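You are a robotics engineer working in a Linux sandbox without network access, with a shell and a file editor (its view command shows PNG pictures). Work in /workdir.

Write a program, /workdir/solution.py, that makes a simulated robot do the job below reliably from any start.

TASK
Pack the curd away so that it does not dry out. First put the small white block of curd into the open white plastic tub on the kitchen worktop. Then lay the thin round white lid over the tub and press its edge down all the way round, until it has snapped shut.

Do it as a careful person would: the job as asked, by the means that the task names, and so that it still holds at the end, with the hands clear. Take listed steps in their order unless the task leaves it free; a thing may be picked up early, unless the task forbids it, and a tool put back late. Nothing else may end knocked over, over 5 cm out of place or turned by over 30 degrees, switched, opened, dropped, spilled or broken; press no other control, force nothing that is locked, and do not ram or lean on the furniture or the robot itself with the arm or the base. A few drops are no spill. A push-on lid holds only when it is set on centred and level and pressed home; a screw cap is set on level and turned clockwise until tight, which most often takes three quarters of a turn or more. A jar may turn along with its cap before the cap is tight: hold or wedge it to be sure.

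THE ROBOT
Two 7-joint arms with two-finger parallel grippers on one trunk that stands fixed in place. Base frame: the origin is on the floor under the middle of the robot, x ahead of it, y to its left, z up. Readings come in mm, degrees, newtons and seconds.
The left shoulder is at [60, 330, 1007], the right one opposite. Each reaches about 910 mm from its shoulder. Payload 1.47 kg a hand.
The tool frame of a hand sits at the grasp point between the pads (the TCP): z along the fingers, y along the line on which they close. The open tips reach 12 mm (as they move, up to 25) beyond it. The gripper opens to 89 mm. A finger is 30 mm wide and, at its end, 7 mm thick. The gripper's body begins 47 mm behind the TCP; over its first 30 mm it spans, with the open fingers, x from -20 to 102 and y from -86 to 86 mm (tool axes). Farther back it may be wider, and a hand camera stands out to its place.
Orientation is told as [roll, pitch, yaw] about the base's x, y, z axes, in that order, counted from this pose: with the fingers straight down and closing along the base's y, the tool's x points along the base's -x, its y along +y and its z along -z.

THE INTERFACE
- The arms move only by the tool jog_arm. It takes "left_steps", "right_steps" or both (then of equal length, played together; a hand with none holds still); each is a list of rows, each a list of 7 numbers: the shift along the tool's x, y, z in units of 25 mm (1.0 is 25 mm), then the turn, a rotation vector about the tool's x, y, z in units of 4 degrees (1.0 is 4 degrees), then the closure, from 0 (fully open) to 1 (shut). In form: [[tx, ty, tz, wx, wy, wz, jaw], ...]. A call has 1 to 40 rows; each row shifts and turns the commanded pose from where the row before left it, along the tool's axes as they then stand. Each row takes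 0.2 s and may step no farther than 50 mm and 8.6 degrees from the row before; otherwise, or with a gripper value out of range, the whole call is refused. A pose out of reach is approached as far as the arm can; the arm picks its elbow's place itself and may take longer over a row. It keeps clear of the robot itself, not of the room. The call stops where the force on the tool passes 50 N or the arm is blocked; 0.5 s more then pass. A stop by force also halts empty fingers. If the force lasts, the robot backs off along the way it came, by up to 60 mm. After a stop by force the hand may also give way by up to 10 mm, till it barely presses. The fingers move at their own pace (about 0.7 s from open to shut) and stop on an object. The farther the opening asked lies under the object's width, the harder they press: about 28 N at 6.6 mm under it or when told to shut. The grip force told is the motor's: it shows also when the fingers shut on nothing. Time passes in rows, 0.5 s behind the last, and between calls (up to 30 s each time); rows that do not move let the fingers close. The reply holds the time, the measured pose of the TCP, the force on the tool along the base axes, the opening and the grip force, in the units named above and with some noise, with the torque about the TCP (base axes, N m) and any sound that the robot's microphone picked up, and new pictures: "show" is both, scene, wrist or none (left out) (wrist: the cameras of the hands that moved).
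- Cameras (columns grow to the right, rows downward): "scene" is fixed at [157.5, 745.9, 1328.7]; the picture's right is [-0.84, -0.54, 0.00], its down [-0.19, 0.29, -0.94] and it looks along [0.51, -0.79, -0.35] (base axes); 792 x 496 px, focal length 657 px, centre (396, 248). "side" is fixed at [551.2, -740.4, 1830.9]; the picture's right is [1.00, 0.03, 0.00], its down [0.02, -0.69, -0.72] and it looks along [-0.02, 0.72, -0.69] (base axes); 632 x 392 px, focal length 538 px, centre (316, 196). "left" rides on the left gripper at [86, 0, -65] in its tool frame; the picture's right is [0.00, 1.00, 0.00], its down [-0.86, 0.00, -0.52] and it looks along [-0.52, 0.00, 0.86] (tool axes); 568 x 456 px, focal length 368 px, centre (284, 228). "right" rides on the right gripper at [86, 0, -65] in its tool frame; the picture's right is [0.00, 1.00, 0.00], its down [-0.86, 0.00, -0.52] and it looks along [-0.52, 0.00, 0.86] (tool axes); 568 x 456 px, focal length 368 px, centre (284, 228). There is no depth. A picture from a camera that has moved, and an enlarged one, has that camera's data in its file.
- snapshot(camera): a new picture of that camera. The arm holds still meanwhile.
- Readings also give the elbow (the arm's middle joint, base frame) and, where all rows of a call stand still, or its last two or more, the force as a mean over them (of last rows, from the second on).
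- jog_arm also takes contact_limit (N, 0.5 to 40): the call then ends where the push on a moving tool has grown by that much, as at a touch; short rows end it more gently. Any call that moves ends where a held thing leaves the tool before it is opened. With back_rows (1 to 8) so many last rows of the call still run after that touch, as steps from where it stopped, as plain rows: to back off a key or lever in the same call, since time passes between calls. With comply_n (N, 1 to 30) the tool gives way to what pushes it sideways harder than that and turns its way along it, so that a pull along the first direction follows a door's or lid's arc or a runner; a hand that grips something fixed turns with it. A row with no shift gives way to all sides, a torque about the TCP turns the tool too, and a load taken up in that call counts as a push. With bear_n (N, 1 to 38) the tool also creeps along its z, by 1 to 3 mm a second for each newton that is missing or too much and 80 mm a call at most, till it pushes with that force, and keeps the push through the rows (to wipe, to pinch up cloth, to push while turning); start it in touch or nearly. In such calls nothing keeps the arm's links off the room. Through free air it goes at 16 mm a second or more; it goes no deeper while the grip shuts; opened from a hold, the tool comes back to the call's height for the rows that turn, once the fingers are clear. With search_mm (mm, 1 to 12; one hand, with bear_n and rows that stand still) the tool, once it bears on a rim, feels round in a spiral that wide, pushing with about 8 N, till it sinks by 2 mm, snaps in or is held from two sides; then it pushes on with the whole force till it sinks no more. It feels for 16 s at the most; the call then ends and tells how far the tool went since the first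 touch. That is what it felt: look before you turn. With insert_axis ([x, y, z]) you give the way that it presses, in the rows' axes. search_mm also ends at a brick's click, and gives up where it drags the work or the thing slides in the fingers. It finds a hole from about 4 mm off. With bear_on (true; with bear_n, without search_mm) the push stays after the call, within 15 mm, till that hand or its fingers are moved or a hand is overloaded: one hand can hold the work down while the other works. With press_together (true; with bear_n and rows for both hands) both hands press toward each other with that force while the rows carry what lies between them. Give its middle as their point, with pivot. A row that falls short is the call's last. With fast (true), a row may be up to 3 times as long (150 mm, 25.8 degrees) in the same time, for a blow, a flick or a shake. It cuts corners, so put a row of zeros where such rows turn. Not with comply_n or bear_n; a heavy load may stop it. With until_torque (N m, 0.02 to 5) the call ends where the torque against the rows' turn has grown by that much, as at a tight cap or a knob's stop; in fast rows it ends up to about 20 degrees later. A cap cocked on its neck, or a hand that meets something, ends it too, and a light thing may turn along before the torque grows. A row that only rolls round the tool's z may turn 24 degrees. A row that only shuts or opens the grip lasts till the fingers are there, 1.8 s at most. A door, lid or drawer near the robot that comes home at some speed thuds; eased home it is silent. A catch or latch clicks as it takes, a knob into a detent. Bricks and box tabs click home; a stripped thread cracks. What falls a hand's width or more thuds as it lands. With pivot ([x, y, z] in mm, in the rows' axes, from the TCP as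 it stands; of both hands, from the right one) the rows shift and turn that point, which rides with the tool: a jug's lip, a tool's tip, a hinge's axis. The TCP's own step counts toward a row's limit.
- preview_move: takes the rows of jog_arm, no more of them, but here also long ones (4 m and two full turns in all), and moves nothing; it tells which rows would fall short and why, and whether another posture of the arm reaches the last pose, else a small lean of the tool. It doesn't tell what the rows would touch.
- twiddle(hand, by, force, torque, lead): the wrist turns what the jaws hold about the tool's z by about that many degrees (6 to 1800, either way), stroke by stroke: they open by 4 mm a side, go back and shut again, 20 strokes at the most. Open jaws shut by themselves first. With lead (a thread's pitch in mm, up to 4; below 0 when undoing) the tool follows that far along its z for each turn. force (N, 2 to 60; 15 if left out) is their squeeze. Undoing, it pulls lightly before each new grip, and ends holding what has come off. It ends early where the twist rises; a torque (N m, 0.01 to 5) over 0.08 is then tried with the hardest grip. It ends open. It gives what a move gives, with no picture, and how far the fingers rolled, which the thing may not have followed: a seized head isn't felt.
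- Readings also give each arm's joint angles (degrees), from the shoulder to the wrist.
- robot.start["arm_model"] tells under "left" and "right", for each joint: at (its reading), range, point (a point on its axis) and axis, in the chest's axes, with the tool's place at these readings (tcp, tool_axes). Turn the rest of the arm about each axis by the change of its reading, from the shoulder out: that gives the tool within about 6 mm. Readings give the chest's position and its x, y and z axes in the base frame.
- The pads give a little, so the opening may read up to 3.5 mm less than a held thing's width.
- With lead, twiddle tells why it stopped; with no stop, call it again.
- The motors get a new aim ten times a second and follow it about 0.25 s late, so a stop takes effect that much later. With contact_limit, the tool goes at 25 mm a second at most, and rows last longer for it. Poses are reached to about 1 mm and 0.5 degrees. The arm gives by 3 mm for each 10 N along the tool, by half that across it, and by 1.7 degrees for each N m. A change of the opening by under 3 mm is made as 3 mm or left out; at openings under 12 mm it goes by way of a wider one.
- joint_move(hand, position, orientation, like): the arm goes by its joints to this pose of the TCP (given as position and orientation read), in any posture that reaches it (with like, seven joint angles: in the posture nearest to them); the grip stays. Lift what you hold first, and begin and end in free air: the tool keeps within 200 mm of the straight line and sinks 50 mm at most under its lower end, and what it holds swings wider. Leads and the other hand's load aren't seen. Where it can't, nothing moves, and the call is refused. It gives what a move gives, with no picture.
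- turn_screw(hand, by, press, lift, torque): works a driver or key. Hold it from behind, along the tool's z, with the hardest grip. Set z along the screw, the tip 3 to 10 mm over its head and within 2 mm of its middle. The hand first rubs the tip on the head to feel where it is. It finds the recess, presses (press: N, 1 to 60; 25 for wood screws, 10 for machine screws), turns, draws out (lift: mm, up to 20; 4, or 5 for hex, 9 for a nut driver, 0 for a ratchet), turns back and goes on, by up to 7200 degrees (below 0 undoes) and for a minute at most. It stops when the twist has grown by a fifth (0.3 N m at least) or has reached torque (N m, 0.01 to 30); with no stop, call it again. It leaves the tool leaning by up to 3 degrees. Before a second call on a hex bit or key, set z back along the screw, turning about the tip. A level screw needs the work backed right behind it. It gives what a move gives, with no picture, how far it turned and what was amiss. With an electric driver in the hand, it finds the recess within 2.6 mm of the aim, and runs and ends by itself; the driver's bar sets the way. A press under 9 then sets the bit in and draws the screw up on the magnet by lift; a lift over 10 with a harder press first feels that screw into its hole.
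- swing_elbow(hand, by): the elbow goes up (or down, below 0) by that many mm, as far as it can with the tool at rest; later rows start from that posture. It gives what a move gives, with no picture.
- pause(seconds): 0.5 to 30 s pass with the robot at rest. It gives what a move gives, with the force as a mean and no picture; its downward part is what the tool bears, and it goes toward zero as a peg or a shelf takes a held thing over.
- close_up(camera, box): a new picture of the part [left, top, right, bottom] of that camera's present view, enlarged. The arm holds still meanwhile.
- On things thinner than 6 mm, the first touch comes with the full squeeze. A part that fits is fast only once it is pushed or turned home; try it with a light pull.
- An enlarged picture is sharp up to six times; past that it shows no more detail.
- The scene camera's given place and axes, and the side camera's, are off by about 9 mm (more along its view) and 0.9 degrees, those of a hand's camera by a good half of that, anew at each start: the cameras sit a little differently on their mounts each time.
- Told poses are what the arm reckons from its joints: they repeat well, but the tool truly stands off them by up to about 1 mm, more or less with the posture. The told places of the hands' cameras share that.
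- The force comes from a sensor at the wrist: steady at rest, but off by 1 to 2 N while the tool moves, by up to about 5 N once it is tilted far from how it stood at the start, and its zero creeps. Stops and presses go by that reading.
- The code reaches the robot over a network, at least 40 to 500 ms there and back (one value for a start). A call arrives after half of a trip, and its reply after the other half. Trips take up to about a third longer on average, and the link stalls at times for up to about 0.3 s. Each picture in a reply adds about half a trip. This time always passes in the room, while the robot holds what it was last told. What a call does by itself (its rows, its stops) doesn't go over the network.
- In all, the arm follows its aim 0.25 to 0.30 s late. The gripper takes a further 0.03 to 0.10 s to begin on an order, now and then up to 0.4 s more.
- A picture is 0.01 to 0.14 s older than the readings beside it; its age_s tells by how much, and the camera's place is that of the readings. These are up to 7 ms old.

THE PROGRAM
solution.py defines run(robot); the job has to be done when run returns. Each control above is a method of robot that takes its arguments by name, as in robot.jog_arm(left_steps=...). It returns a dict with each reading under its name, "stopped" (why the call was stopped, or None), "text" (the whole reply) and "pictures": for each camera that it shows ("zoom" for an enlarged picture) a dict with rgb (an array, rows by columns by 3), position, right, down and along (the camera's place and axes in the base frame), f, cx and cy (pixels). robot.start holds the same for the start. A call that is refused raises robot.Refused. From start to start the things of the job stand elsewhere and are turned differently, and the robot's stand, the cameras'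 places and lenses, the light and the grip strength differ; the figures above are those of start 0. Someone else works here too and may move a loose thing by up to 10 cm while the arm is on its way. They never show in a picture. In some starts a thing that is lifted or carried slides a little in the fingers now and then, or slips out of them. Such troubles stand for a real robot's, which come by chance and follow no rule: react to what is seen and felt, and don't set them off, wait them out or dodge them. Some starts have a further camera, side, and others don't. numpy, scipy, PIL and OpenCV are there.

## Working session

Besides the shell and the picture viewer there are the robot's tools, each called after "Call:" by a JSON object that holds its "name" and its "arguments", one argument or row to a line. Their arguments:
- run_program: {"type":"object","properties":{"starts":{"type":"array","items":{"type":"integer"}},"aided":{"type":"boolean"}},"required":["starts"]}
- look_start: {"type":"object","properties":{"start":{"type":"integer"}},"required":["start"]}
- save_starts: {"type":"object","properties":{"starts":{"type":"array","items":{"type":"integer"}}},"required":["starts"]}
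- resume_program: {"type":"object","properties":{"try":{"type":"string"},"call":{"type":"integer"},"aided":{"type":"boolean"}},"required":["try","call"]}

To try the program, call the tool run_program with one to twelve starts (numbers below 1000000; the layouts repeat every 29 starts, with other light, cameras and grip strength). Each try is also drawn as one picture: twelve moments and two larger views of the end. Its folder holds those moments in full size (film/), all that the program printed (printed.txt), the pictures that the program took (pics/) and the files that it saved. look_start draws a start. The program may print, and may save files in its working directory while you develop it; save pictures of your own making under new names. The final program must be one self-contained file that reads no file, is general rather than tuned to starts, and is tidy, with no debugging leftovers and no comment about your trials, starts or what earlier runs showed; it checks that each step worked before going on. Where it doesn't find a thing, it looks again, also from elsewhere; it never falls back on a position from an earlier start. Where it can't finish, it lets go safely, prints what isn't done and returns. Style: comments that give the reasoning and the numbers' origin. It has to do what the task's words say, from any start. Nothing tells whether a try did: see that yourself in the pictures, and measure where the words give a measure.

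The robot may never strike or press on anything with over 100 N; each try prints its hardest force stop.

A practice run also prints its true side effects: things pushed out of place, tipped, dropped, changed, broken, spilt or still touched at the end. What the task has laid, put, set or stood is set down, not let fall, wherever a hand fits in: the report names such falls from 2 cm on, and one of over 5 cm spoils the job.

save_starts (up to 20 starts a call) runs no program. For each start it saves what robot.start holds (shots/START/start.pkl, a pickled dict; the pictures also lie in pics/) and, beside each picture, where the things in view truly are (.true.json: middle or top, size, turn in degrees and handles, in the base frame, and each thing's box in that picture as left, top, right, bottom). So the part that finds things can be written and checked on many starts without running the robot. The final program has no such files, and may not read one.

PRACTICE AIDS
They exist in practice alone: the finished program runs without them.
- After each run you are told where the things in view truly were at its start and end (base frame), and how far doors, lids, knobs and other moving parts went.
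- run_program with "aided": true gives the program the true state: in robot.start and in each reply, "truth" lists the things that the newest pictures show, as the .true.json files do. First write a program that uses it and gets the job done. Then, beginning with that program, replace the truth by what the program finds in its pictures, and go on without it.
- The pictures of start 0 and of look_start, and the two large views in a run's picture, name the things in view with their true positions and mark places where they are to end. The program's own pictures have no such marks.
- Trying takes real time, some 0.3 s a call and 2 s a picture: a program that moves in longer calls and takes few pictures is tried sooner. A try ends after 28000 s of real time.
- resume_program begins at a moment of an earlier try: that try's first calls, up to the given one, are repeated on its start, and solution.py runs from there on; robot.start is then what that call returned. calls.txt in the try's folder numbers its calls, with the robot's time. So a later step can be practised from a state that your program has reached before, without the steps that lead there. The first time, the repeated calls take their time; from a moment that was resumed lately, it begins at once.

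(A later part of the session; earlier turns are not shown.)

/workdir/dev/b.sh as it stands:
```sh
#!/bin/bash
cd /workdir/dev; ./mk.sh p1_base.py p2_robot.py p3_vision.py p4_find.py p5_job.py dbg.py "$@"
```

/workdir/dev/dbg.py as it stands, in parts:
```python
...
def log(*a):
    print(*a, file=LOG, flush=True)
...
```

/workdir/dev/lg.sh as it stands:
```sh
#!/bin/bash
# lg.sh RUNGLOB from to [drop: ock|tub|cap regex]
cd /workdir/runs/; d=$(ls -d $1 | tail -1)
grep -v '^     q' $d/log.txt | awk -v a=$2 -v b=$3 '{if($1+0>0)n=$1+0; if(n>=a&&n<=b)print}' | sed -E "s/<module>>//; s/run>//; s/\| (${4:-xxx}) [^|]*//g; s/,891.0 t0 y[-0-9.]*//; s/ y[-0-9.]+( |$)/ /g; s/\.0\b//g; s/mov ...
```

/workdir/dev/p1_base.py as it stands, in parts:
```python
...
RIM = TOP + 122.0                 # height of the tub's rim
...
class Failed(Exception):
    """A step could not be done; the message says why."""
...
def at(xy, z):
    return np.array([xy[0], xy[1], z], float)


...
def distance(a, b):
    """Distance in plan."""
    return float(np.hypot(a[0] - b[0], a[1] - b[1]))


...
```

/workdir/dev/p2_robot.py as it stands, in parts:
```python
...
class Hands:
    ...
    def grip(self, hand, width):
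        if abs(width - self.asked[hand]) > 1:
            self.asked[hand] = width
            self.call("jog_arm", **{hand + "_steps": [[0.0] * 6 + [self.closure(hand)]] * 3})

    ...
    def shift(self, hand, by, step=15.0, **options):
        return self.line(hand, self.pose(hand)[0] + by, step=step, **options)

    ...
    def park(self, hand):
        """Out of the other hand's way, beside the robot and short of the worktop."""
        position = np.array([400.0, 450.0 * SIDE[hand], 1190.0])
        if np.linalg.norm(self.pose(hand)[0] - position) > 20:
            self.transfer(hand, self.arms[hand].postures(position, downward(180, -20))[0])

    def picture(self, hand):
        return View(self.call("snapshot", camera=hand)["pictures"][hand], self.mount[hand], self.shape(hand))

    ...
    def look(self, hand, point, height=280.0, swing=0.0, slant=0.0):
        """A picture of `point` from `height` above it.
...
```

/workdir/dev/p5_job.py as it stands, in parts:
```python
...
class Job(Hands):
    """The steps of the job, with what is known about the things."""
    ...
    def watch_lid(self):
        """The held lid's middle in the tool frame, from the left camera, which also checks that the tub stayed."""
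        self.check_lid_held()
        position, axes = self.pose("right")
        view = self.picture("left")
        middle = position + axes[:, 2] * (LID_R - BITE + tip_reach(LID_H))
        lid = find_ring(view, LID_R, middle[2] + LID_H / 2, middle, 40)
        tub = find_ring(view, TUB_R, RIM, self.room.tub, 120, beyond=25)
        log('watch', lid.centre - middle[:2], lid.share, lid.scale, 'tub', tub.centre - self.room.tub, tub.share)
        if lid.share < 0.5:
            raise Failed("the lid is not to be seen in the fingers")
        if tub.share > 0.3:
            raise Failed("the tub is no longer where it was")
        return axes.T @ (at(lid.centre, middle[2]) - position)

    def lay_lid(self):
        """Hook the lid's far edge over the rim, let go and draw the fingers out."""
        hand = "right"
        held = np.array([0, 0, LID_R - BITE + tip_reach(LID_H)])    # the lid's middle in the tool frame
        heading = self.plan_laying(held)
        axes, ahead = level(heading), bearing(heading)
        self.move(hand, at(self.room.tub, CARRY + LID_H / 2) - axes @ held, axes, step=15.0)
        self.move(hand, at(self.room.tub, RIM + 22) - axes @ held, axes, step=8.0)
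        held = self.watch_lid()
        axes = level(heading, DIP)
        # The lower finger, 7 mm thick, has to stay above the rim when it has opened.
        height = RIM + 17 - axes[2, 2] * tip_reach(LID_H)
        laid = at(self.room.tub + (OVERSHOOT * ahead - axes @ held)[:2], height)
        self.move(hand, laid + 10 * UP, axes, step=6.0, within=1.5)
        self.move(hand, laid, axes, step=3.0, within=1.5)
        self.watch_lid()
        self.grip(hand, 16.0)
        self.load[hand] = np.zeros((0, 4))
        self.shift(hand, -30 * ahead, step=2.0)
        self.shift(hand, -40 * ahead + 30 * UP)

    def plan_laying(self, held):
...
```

```bash
cd /workdir/dev; ./lg.sh '019*' 55 140 ock
```

```text
55 locate>look>grip l t83 p 647,141.1,1132.2 o -0.3,31.3,162 F -0.7,0.6,3.6 w 88.8 ff 0.1  | tub 686,129 | cap 630,-100,835 t0 
56 locate>look>picture l t83 p 647,141.1,1132.2 o -0.3,31.3,162 F -0.7,0.6,3.6 w 88.8 ff 0.1  | tub 686,129 | cap 630,-100,835 t0 
relief 0.08626026660203934 False
57 close_tub>look>transfer l t84 p 647.3,140,1132 o -0.3,31.3,162 F -0.9,0.4,3.4 w 88.8 ff 0  | tub 686,129 | cap 630,-100,835 t0 
58 close_tub>look>picture l t84 p 647.3,140,1132 o -0.3,31.3,162 F -0.9,0.4,3.4 w 88.8 ff 0  | tub 686,129 | cap 630,-100,835 t0 
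on tub [-0.27639298  0.40389128] 1 0.9326388396552936 False
59 locate>look>transfer l t85 p 647.3,140.1,1132 o -0.3,31.3,162 F -0.7,0.5,3.5 w 88.8 ff 0.1  | tub 686,129 | cap 630,-100,835 t0 
60 locate>look>picture l t85 p 647.3,140.1,1132 o -0.3,31.3,162 F -0.7,0.5,3.5 w 88.8 ff 0.1  | tub 686,129 | cap 630,-100,835 t0 
61 locate>park>transfer l t86 p 399.8,450.4,1190.4 o 0,20.4,179.9 F -0.5,0.5,2.6 w 88.8 ff 0  | tub 686,129
62 locate>look>transfer r t88 p 596.6,-114.8,1019.2 o 0,31.1,-158.3 F 0.4,-0.2,-0.2 w 88.8 ff 0  | tub 686,129 | cap 630,-100,835 t0 
63 locate>look>picture r t88 p 596.6,-114.8,1019.2 o 0,31.1,-158.3 F 0.4,-0.2,-0.2 w 88.8 ff 0  | tub 686,129 | cap 630,-100,835 t0 
64 close_tub>draw_lid_to_edge>grip r t90 p 596.6,-115.2,1019 o 0,31.2,-158.3 F 0.6,-0.3,-0.2 w 40 ff 0  | tub 686,129 | cap 630,-100,835 t0 
65 close_tub>draw_lid_to_edge>transfer r t94 p 641.9,-100.3,915.3 o -0.1,-8,-0.1 F 0.7,-0.3,-0.1 w 40 ff 0  | tub 686,129 | cap 630,-100,835 t0 
66 draw_lid_to_edge>mv r t95 p 641.6,-99.7,875.4 o -0.1,-8,-0.2 F 0.5,-0.1,0 w 40 ff 0.1  | tub 686,129 | cap 630,-100,835 t0 
67 close_tub>draw_lid_to_edge>line r t97 p 642.9,-99.1,865.6 o 0,-8,0.3 F 0.5,0.1,0.2 w 40 ff 0.1 STOP | tub 686,129 | cap 631,-100,835 t0 
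68 draw_lid_to_edge>shift>line r t101 p 565.4,-99.5,865.3 o 0,-8.3,0.4 F 2.3,-0.5,5.5 w 40 ff 0.3  | tub 686,129 | cap 565,-98,835 t0 
69 draw_lid_to_edge>shift>line r t103 p 563.6,-100.7,916.4 o 0,-8,0.3 F 0.6,-0.1,-0.3 w 40 ff 0  | tub 686,129 | cap 564,-98,835 t0 
70 locate>look>transfer r t107 p 593.2,-114.7,1020.1 o 0,31.1,-158.3 F 0.7,-0.4,-0.4 w 40 ff 0.1  | tub 686,129 | cap 564,-98,835 t0 
71 locate>look>grip r t108 p 593.3,-114.7,1019.9 o 0,31.1,-158.3 F 0.6,-0.3,-0.3 w 88.8 ff 0.1  | tub 686,129 | cap 564,-98,835 t0 
72 locate>look>picture r t108 p 593.3,-114.7,1019.9 o 0,31.1,-158.3 F 0.6,-0.3,-0.3 w 88.8 ff 0.1  | tub 686,129 | cap 564,-98,835 t0 
73 locate>look>transfer r t110 p 526.5,-114.6,1019.5 o 0,31.2,-155.2 F 0.7,-0.3,-0.1 w 88.8 ff 0.1  | tub 686,129 | cap 564,-98,835 t0 
74 locate>look>picture r t110 p 526.5,-114.6,1019.5 o 0,31.2,-155.2 F 0.7,-0.3,-0.1 w 88.8 ff 0.1  | tub 686,129 | cap 564,-98,835 t0 
75 close_tub>pinch_lid>grip r t111 p 526.9,-114.6,1019.7 o 0,31.2,-155.3 F 0.5,-0.2,-0.1 w 34.3 ff 0  | tub 686,129 | cap 564,-98,835 t0 
76 close_tub>pinch_lid>transfer r t114 p 428.7,-98.1,834.9 o 90.1,-0.1,-90 F 0.6,-0.2,-0.3 w 34.3 ff 0  | tub 686,129 | cap 564,-98,835 t0 
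77 close_tub>pinch_lid>line r t118 p 477.7,-98.1,834.1 o 90.1,-0.1,-90.1 F 0.5,-0.1,-0.3 w 34.3 ff 0.1  | tub 686,129 | cap 564,-98,835 t0 
78 pinch_lid>mv r t118 p 478.6,-97.9,835.5 o 90,0.4,-90.1 F 0.7,-0.3,-0.4 w 34.3 ff 0.1  | tub 686,129 | cap 564,-98,835 t0 
79 close_tub>pinch_lid>grip r t120 p 478.6,-97.9,835.5 o 90,0.4,-90.1 F 0.4,0,-0.1 w 9.7 ff 22.4  | tub 686,129 | cap 564,-98,835 t0 
80 pinch_lid>mv r t122 p 479.3,-98.5,860.2 o 89.6,-0.3,-90.1 F 0.6,-0.2,-0.4 w 9.7 ff 21.4  | tub 686,129 | cap 565,-99,859 t1 
81 pinch_lid>mv r t124 p 478,-98,991.8 o 89.9,0.2,-89.5 F 0.4,-0.2,-0.4 w 9.7 ff 21.8  | tub 686,129 | cap 563,-98,988 t3 
82 locate>look>transfer l t126 p 647.3,139.2,1131.1 o 0,31,162.3 F -0.8,0.4,3.7 w 88.8 ff 0  | tub 686,129 | cap 564,-98,988 t3 
83 locate>look>picture l t126 p 647.3,139.2,1131.1 o 0,31,162.3 F -0.8,0.4,3.7 w 88.8 ff 0  | tub 686,129 | cap 564,-98,988 t3 
84 lay_lid>mv r t131 p 600,129.1,991.5 o 90.1,0,-89.8 F 0.5,-0.1,-0.4 w 9.7 ff 21.4  | tub 686,129 | cap 685,129,988 t3 
85 lay_lid>mv r t132 p 599.2,128.8,973.9 o 90.1,0,-90.3 F 0.4,0,-0.3 w 9.7 ff 22.2  | tub 686,129 | cap 685,128,971 t3 
86 lay_lid>watch_lid>picture l t132 p 647.8,140.2,1132 o 0,31.2,161.9 F -0.7,0.3,3.5 w 88.8 ff 0.1  | tub 686,129 | cap 685,128,971 t3 
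watch [-2.48890165 -0.94329469] 0.9583333333333334 0.9705635365725159 tub [ 0.99003689 -8.63284426] 0.325
FAILED the tub is no longer where it was
87 back_off>shift>line r t134 p 529.6,129.3,974.1 o 90.1,0,-90.3 F 0.4,0.1,-0.3 w 9.7 ff 22.3  | tub 686,129 | cap 615,128,971 t3 
88 locate>look>transfer l t135 p 647.9,140.2,1132 o 0,31.2,161.9 F -0.5,0.4,3.7 w 88.8 ff 0.1  | tub 686,129 | cap 615,128,971 t3 
89 locate>look>picture l t135 p 647.9,140.2,1132 o 0,31.2,161.9 F -0.5,0.4,3.7 w 88.8 ff 0.1  | tub 686,129 | cap 615,128,971 t3 
90 locate>look>transfer l t136 p 571.3,140.3,1131.4 o 0,31.4,159.7 F -0.9,0.2,3.6 w 88.8 ff 0  | tub 686,129 | cap 615,128,971 t3 
91 locate>look>picture l t136 p 571.3,140.3,1131.4 o 0,31.4,159.7 F -0.9,0.2,3.6 w 88.8 ff 0  | tub 686,129 | cap 615,128,971 t3 
92 lay_lid>mv r t138 p 533.1,126.6,992 o 90.1,0,-89.8 F 0.4,-0.2,-0.5 w 9.7 ff 22.3  | tub 686,129 | cap 618,126,989 t3 
93 lay_lid>mv r t139 p 532.8,127.2,974 o 89.9,-0.1,-90.3 F 0.4,-0.1,-0.2 w 9.7 ff 22.2  | tub 686,129 | cap 618,126,971 t3 
94 lay_lid>watch_lid>picture l t139 p 571.6,140.1,1131.5 o 0,31.3,159.7 F -0.8,0.2,3.6 w 88.8 ff 0.1  | tub 686,129 | cap 618,126,971 t3 
watch [-2.17741845 -0.40004184] 0.9666666666666667 0.9698774901776284 tub [65.70652733  1.13349582] 0.6416666666666667
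FAILED the tub is no longer where it was
95 back_off>shift>line r t141 p 462.7,127.9,974.2 o 89.9,-0.1,-90.3 F 0.4,-0.1,-0.2 w 9.7 ff 21.5  | tub 686,129 | cap 548,127,971 t3 
96 locate>look>transfer l t142 p 581.6,140.6,1132.2 o 0,31.3,160.2 F -0.9,0.3,3.2 w 88.8 ff 0  | tub 686,129 | cap 548,127,971 t3 
97 locate>look>picture l t142 p 581.6,140.6,1132.2 o 0,31.3,160.2 F -0.9,0.3,3.2 w 88.8 ff 0  | tub 686,129 | cap 548,127,971 t3 
98 locate>look>transfer l t143 p 646.5,140.8,1132.1 o 0,31.1,162.1 F -1,0.6,3.6 w 88.8 ff 0  | tub 686,129 | cap 548,127,971 t3 
99 locate>look>picture l t143 p 646.5,140.8,1132.1 o 0,31.1,162.1 F -1,0.6,3.6 w 88.8 ff 0  | tub 686,129 | cap 548,127,971 t3 
100 lay_lid>mv r t146 p 599.9,128.2,991.8 o 90,-0.1,-90.1 F 0.2,-0.2,-0.3 w 9.7 ff 22.1  | tub 686,129 | cap 686,128,988 t3 
101 lay_lid>mv r t148 p 600,128,974.4 o 90,-0.1,-90.1 F 0.4,-0.1,-0.3 w 9.7 ff 21.9  | tub 686,129 | cap 685,127,971 t3 
102 lay_lid>watch_lid>picture l t148 p 646.5,140.8,1132 o -0.1,31.2,162 F -0.7,0.3,3.6 w 88.8 ff 0  | tub 686,129 | cap 685,127,971 t3 
watch [-2.65730962 -0.76231271] 0.95 0.9703249107178777 tub [ 1.81561833 -8.16019948] 0.31666666666666665
FAILED the tub is no longer where it was
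103 back_off>shift>line r t150 p 529.3,127.8,974.7 o 89.9,-0.1,-89.8 F 0.4,0.1,-0.3 w 9.7 ff 21.8  | tub 686,129 | cap 615,127,971 t3 
104 locate>look>picture l t150 p 646.4,140.8,1131.9 o -0.1,31.2,162 F -0.9,0.4,3.7 w 88.8 ff 0  | tub 686,129 | cap 615,127,971 t3 
105 locate>look>transfer l t151 p 571.1,139.9,1132.5 o 0,31.3,159.8 F -0.7,0.6,3.3 w 88.8 ff 0.2  | tub 686,129 | cap 615,128,971 t3 
106 locate>look>picture l t151 p 571.1,139.9,1132.5 o 0,31.3,159.8 F -0.7,0.6,3.3 w 88.8 ff 0.2  | tub 686,129 | cap 615,128,971 t3 
107 lay_lid>mv r t152 p 533.4,126.9,991.4 o 89.9,-0.1,-89.9 F 0.2,-0.3,-0.3 w 9.7 ff 21.9  | tub 686,129 | cap 619,127,988 t3 
108 lay_lid>mv r t154 p 533.2,126.5,974.1 o 90.3,0.1,-89.9 F 0.3,-0.1,-0.2 w 9.7 ff 21.5  | tub 686,129 | cap 619,126,971 t3 
109 lay_lid>watch_lid>picture l t154 p 571.5,139.9,1132.2 o 0,31.2,159.8 F -0.9,0.2,3.4 w 88.8 ff 0  | tub 686,129 | cap 619,126,971 t3 
watch [-2.27853629 -0.55417871] 0.975 0.9704211130326365 tub [65.93113704  1.25952903] 0.6166666666666667
FAILED the tub is no longer where it was
110 back_off>shift>line r t156 p 462.4,126.9,974.5 o 90.3,0.1,-90.1 F 0.4,-0.3,-0.3 w 9.7 ff 21.9  | tub 686,129 | cap 548,126,971 t3 
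111 locate>look>transfer l t156 p 581.1,140.6,1131.6 o 0,31.2,159.8 F -0.8,0.4,3.2 w 88.8 ff 0.1  | tub 686,129 | cap 548,126,971 t3 
112 locate>look>picture l t156 p 581.1,140.6,1131.6 o 0,31.2,159.8 F -0.8,0.4,3.2 w 88.8 ff 0.1  | tub 686,129 | cap 548,126,971 t3 
113 locate>look>transfer l t158 p 647.4,140.7,1132.2 o 0,31.3,162 F -0.5,0.2,3.5 w 88.8 ff 0  | tub 686,129 | cap 548,126,971 t3 
114 locate>look>picture l t158 p 647.4,140.7,1132.2 o 0,31.3,162 F -0.5,0.2,3.5 w 88.8 ff 0  | tub 686,129 | cap 549,126,971 t3 
115 lay_lid>mv r t161 p 598.9,128.7,991.1 o 89.8,0,-90.1 F 0.2,-0.1,-0.4 w 9.7 ff 22.2  | tub 686,129 | cap 684,128,988 t3 
116 lay_lid>mv r t162 p 599.2,128.7,974.3 o 89.8,0,-90.2 F 0.4,-0.4,-0.2 w 9.7 ff 22  | tub 686,129 | cap 684,128,971 t3 
117 lay_lid>watch_lid>picture l t162 p 646.6,141.2,1131.7 o 0,31.4,162 F -0.7,0,3.5 w 88.8 ff 0.1  | tub 686,129 | cap 684,128,971 t3 
watch [-2.76226586 -0.80193271] 0.9583333333333334 0.9702699258755517 tub [ 0.95498205 -8.08073377] 0.3416666666666667
FAILED the tub is no longer where it was
118 back_off>shift>line r t164 p 529,128.2,974.3 o 90.3,0.2,-90 F 0.4,-0.2,-0.3 w 9.7 ff 21.3  | tub 686,129 | cap 614,128,971 t3 
119 locate>look>picture l t164 p 646.6,141.2,1131.7 o 0,31.4,162 F -0.8,0.4,3.4 w 88.8 ff 0.1  | tub 686,129 | cap 614,128,971 t3 
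120 locate>look>transfer l t165 p 570.3,140.1,1131.7 o 0,31.4,159.8 F -0.6,0.1,3.5 w 88.8 ff 0  | tub 686,129 | cap 615,128,971 t3 
121 locate>look>picture l t165 p 570.3,140.1,1131.7 o 0,31.4,159.8 F -0.6,0.1,3.5 w 88.8 ff 0  | tub 686,129 | cap 615,128,971 t3 
122 lay_lid>mv r t167 p 533,127.4,991.6 o 89.8,0,-90 F 0.3,-0.3,-0.3 w 9.7 ff 21.2  | tub 686,129 | cap 618,127,988 t3 
123 lay_lid>mv r t168 p 532.4,126.1,973.6 o 89.8,0,-90 F 0.3,-0.1,-0.3 w 9.7 ff 21.8  | tub 686,129 | cap 618,126,970 t3 
124 lay_lid>watch_lid>picture l t168 p 571,140.2,1131.7 o 0,31.3,159.8 F -0.5,0.2,3.6 w 88.8 ff 0.1  | tub 686,129 | cap 618,126,970 t3 
watch [-2.4528317  -0.35721908] 0.975 0.9714098261198505 tub [66.22662856  1.37083272] 0.625
FAILED the tub is no longer where it was
125 back_off>shift>line r t170 p 463,126.6,974.4 o 89.8,0,-90 F 0.3,-0.3,-0.4 w 9.7 ff 21.8  | tub 686,129 | cap 548,126,971 t3 
126 locate>look>transfer l t171 p 581.3,140.6,1132.1 o 0,31.3,159.9 F -0.8,0.3,3.5 w 88.8 ff 0.1  | tub 686,129 | cap 548,126,971 t3 
127 locate>look>picture l t171 p 581.3,140.6,1132.1 o 0,31.3,159.9 F -0.8,0.3,3.5 w 88.8 ff 0.1  | tub 686,129 | cap 548,126,971 t3 
128 locate>look>transfer l t172 p 647.3,141,1131.9 o 0.1,31,162.3 F -0.7,0.4,3.4 w 88.8 ff 0  | tub 686,129 | cap 548,126,971 t3 
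129 locate>look>picture l t172 p 647.3,141,1131.9 o 0.1,31,162.3 F -0.7,0.4,3.4 w 88.8 ff 0  | tub 686,129 | cap 548,126,971 t3 
130 lay_lid>mv r t176 p 598.9,128.6,992.1 o 90.1,0,-89.8 F 0.2,-0.1,-0.1 w 9.7 ff 22.5  | tub 686,129 | cap 684,129,989 t3 
131 lay_lid>mv r t177 p 598.8,127.9,974.2 o 90.1,0,-89.8 F 0.3,-0.2,-0.3 w 9.7 ff 21.9  | tub 686,129 | cap 684,128,971 t3 
132 lay_lid>watch_lid>picture l t177 p 646.7,140.7,1131.9 o 0,31.1,162.2 F -0.9,0.4,3.4 w 88.8 ff 0  | tub 686,129 | cap 684,128,971 t3 
watch [-2.4607853  -0.88663475] 0.9583333333333334 0.9699301499357201 tub [1.49602323 6.0271053 ] 0.2916666666666667
133 lay_lid>mv r t178 p 607.4,130,982.2 o 83,0,-90.3 F 0.2,-0.1,-0.3 w 9.7 ff 21.5  | tub 686,129 | cap 692,129,968 t10 
134 lay_lid>mv r t180 p 607.8,129.1,972.7 o 83.3,0,-90.3 F 0.5,-0.1,1 w 9.7 ff 21.6  | tub 686,129 | cap 692,128,960 t9 
135 lay_lid>watch_lid>picture l t180 p 646.7,140.7,1131.9 o 0,31.1,162.2 F -0.9,0.1,3.3 w 88.8 ff 0  | tub 686,129 | cap 692,128,960 t9 
watch [-4.49951914 -0.89697456] 0.8916666666666667 0.967133240921395 tub [10.15350067 -2.4924389 ] 0.4583333333333333
FAILED the tub is no longer where it was
136 back_off>shift>line r t182 p 537.7,129.1,981 o 83.1,0,-90.1 F 0.2,-0.2,-0.2 w 9.7 ff 22.1  | tub 625,127 | cap 622,128,968 t9 
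137 locate>look>picture l t182 p 646.7,140.6,1131.9 o 0,31.1,162.2 F -0.7,0.1,3.5 w 88.8 ff 0  | tub 625,127 | cap 622,128,968 t9 
138 locate>look>transfer l t183 p 578.6,140.4,1131.6 o 0,31.2,159.9 F -0.8,0.4,3.8 w 88.8 ff 0.2  | tub 625,127 | cap 622,128,968 t9 
139 locate>look>picture l t183 p 578.6,140.4,1131.6 o 0,31.2,159.9 F -0.8,0.4,3.8 w 88.8 ff 0.2  | tub 625,127 | cap 623,128,968 t9 
140 lay_lid>mv r t184 p 537.9,126.9,991.5 o 90,0,-89.9 F 0,-0.2,-0.4 w 9.7 ff 22.5  | tub 625,127 | cap 623,126,989 t2 
```

```bash
cd /workdir/dev; python3 - <<'E'
s=open('p5_job.py').read()
s=s.replace("""        if tub.share > 0.3:
            raise Failed("the tub is no longer where it was")""","""        if tub.share > 0.3 and distance(tub.centre, lid.centre) > 20:
            raise Failed("the tub is no longer where it was")""")
s=s.replace("""        self.watch_lid()
        self.grip(hand, 16.0)
""","""        self.watch_lid()
        self.grip(hand, 16.0)
        self.picture("left")
""")
s=s.replace("""        self.shift(hand, -30 * ahead, step=2.0)
""","""        self.shift(hand, -30 * ahead, step=2.0)
        self.picture("left")
""")
open('p5_job.py','w').write(s)
E
cat > e13.py <<'E'
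_ps = Job.press_shut
def _ps2(self):
    self.park("right")
    for sl in (25, 35, 45):
        try:
            self.look("left", at(self.room.tub, RIM - 40), 300.0, 0, sl)
        except Failed as e: log('no look', sl)
    return _ps(self)
Job.press_shut = _ps2
E
./b.sh e13.py
```

```text
(no output)
```

Call:
{"name": "run_program", "arguments": {
  "starts": [6],
  "aided": true
}}

```text
start 6: the program crashed; ended at 298 s after 298 calls; force stops 0; side effects: curd broken; picture: runs/020_start6/film.png
truly, at the start (base frame, mm): curd block middle [701.0, 295.0, 850.0], turned 91.0 degrees; cream tub middle [686.0, 129.0, 891.0], turned 82.0 degrees; stereo tuning knob middle [777.0, 278.0, 1020.0], turned to 0.0 degrees (shut 0.0, open 270.0); cream tub cap middle [630.0, -100.0, 835.0], turned 180.0 degrees; stereo volume knob middle [778.0, 373.0, 1020.0], turned to 0.0 degrees (shut 0.0, open 240.0)
truly, at the end (base frame, mm): curd block middle [667.0, 128.0, 854.0], turned 69.0 degrees; cheese tub top [682.0, 129.0, 834.0], turned 82.0 degrees; cream tub middle [682.0, 129.0, 891.0], turned 82.0 degrees; stereo tuning knob middle [777.0, 278.0, 1020.0], turned to 0.0 degrees (shut 0.0, open 270.0); stereo volume knob middle [778.0, 373.0, 1020.0], turned to 0.0 degrees (shut 0.0, open 240.0); far cassette flap middle [781.0, 308.0, 911.0], turned to -0.0 degrees (shut 0.0, open 38.0); stereo power knob middle [777.0, 468.0, 1020.0], turned to 0.0 degrees (shut 0.0, open 70.0); near cassette flap middle [781.0, 438.0, 911.0], turned to -0.0 degrees (shut 0.0, open 38.0); cream tub cap middle [773.0, 134.0, 897.0], turned 141.0 degrees; stereo middle [919.0, 373.0, 998.0], turned -90.0 degrees; glue bottle middle [880.0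, 423.0, 1215.0], turned 180.0 degrees; honey jar lid middle [610.0, 593.0, 936.0], turned -120.0 degrees; middle kitchen drawer middle [708.0, 210.0, 725.0], slid to 0.0 (shut 0.0, open 343.0); honey jar middle [610.0, 593.0, 883.0], turned -120.0 degrees; low crate middle [635.0, 683.0, 915.0], turned -90.0 degrees
truly, parts that move: stereo tuning knob turns from 0 (shut) to 270 (open) degrees: 0 at the start, 0 to 0 on the way, 0 at the end; stereo volume knob turns from 0 (shut) to 240 (open) degrees: 0 at the start, 0 to 0 on the way, 0 at the end; far kitchen drawer slides from 0 (shut) to 343 (open) mm: 0 at the start, 0 to 0 on the way, 0 at the end; far cassette flap turns from 0 (shut) to 38 (open) degrees: -0 at the start, -0 to -0 on the way, -0 at the end; stereo power knob turns from 0 (shut) to 70 (open) degrees: 0 at the start, 0 to 0 on the way, 0 at the end; near cassette flap turns from 0 (shut) to 38 (open) degrees: -0 at the start, -0 to -0 on the way, -0 at the end; middle kitchen drawer slides from 0 (shut) to 343 (open) mm: 0 at the start, 0 to 0 on the way, 0 at the end; near kitchen drawer slides from 0 (shut) to 343 (open) mm: 0 at the start, 0 to 0 on the way, 0 at the end
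Trying again: the curd is no longer where it was.
Trying again: the left hand did not get where it was sent.
Trying again: the left hand did not get where it was sent.
Trying again: the lid is not to be found.
Trying again: no free way for the left arm.
Trying again: no free way for the left arm.
Trying again: no free way for the left arm.
Trying again: no free way for the left arm.
Trying again: no free way for the left arm.
Trying again: no free way for the left arm.
Trying again: no free way for the left arm.
Trying again: no free way for the left arm.
Traceback (most recent call last):
  File "solution.py", line 1257, in run
    job.until_done(job.close_tub, 10)
    ~~~~~~~~~~~~~~^^^^^^^^^^^^^^^^^^^
  File "solution.py", line 1250, in until_done
    raise Failed(trouble)
<run_path>.Failed: no free way for the left arm
```

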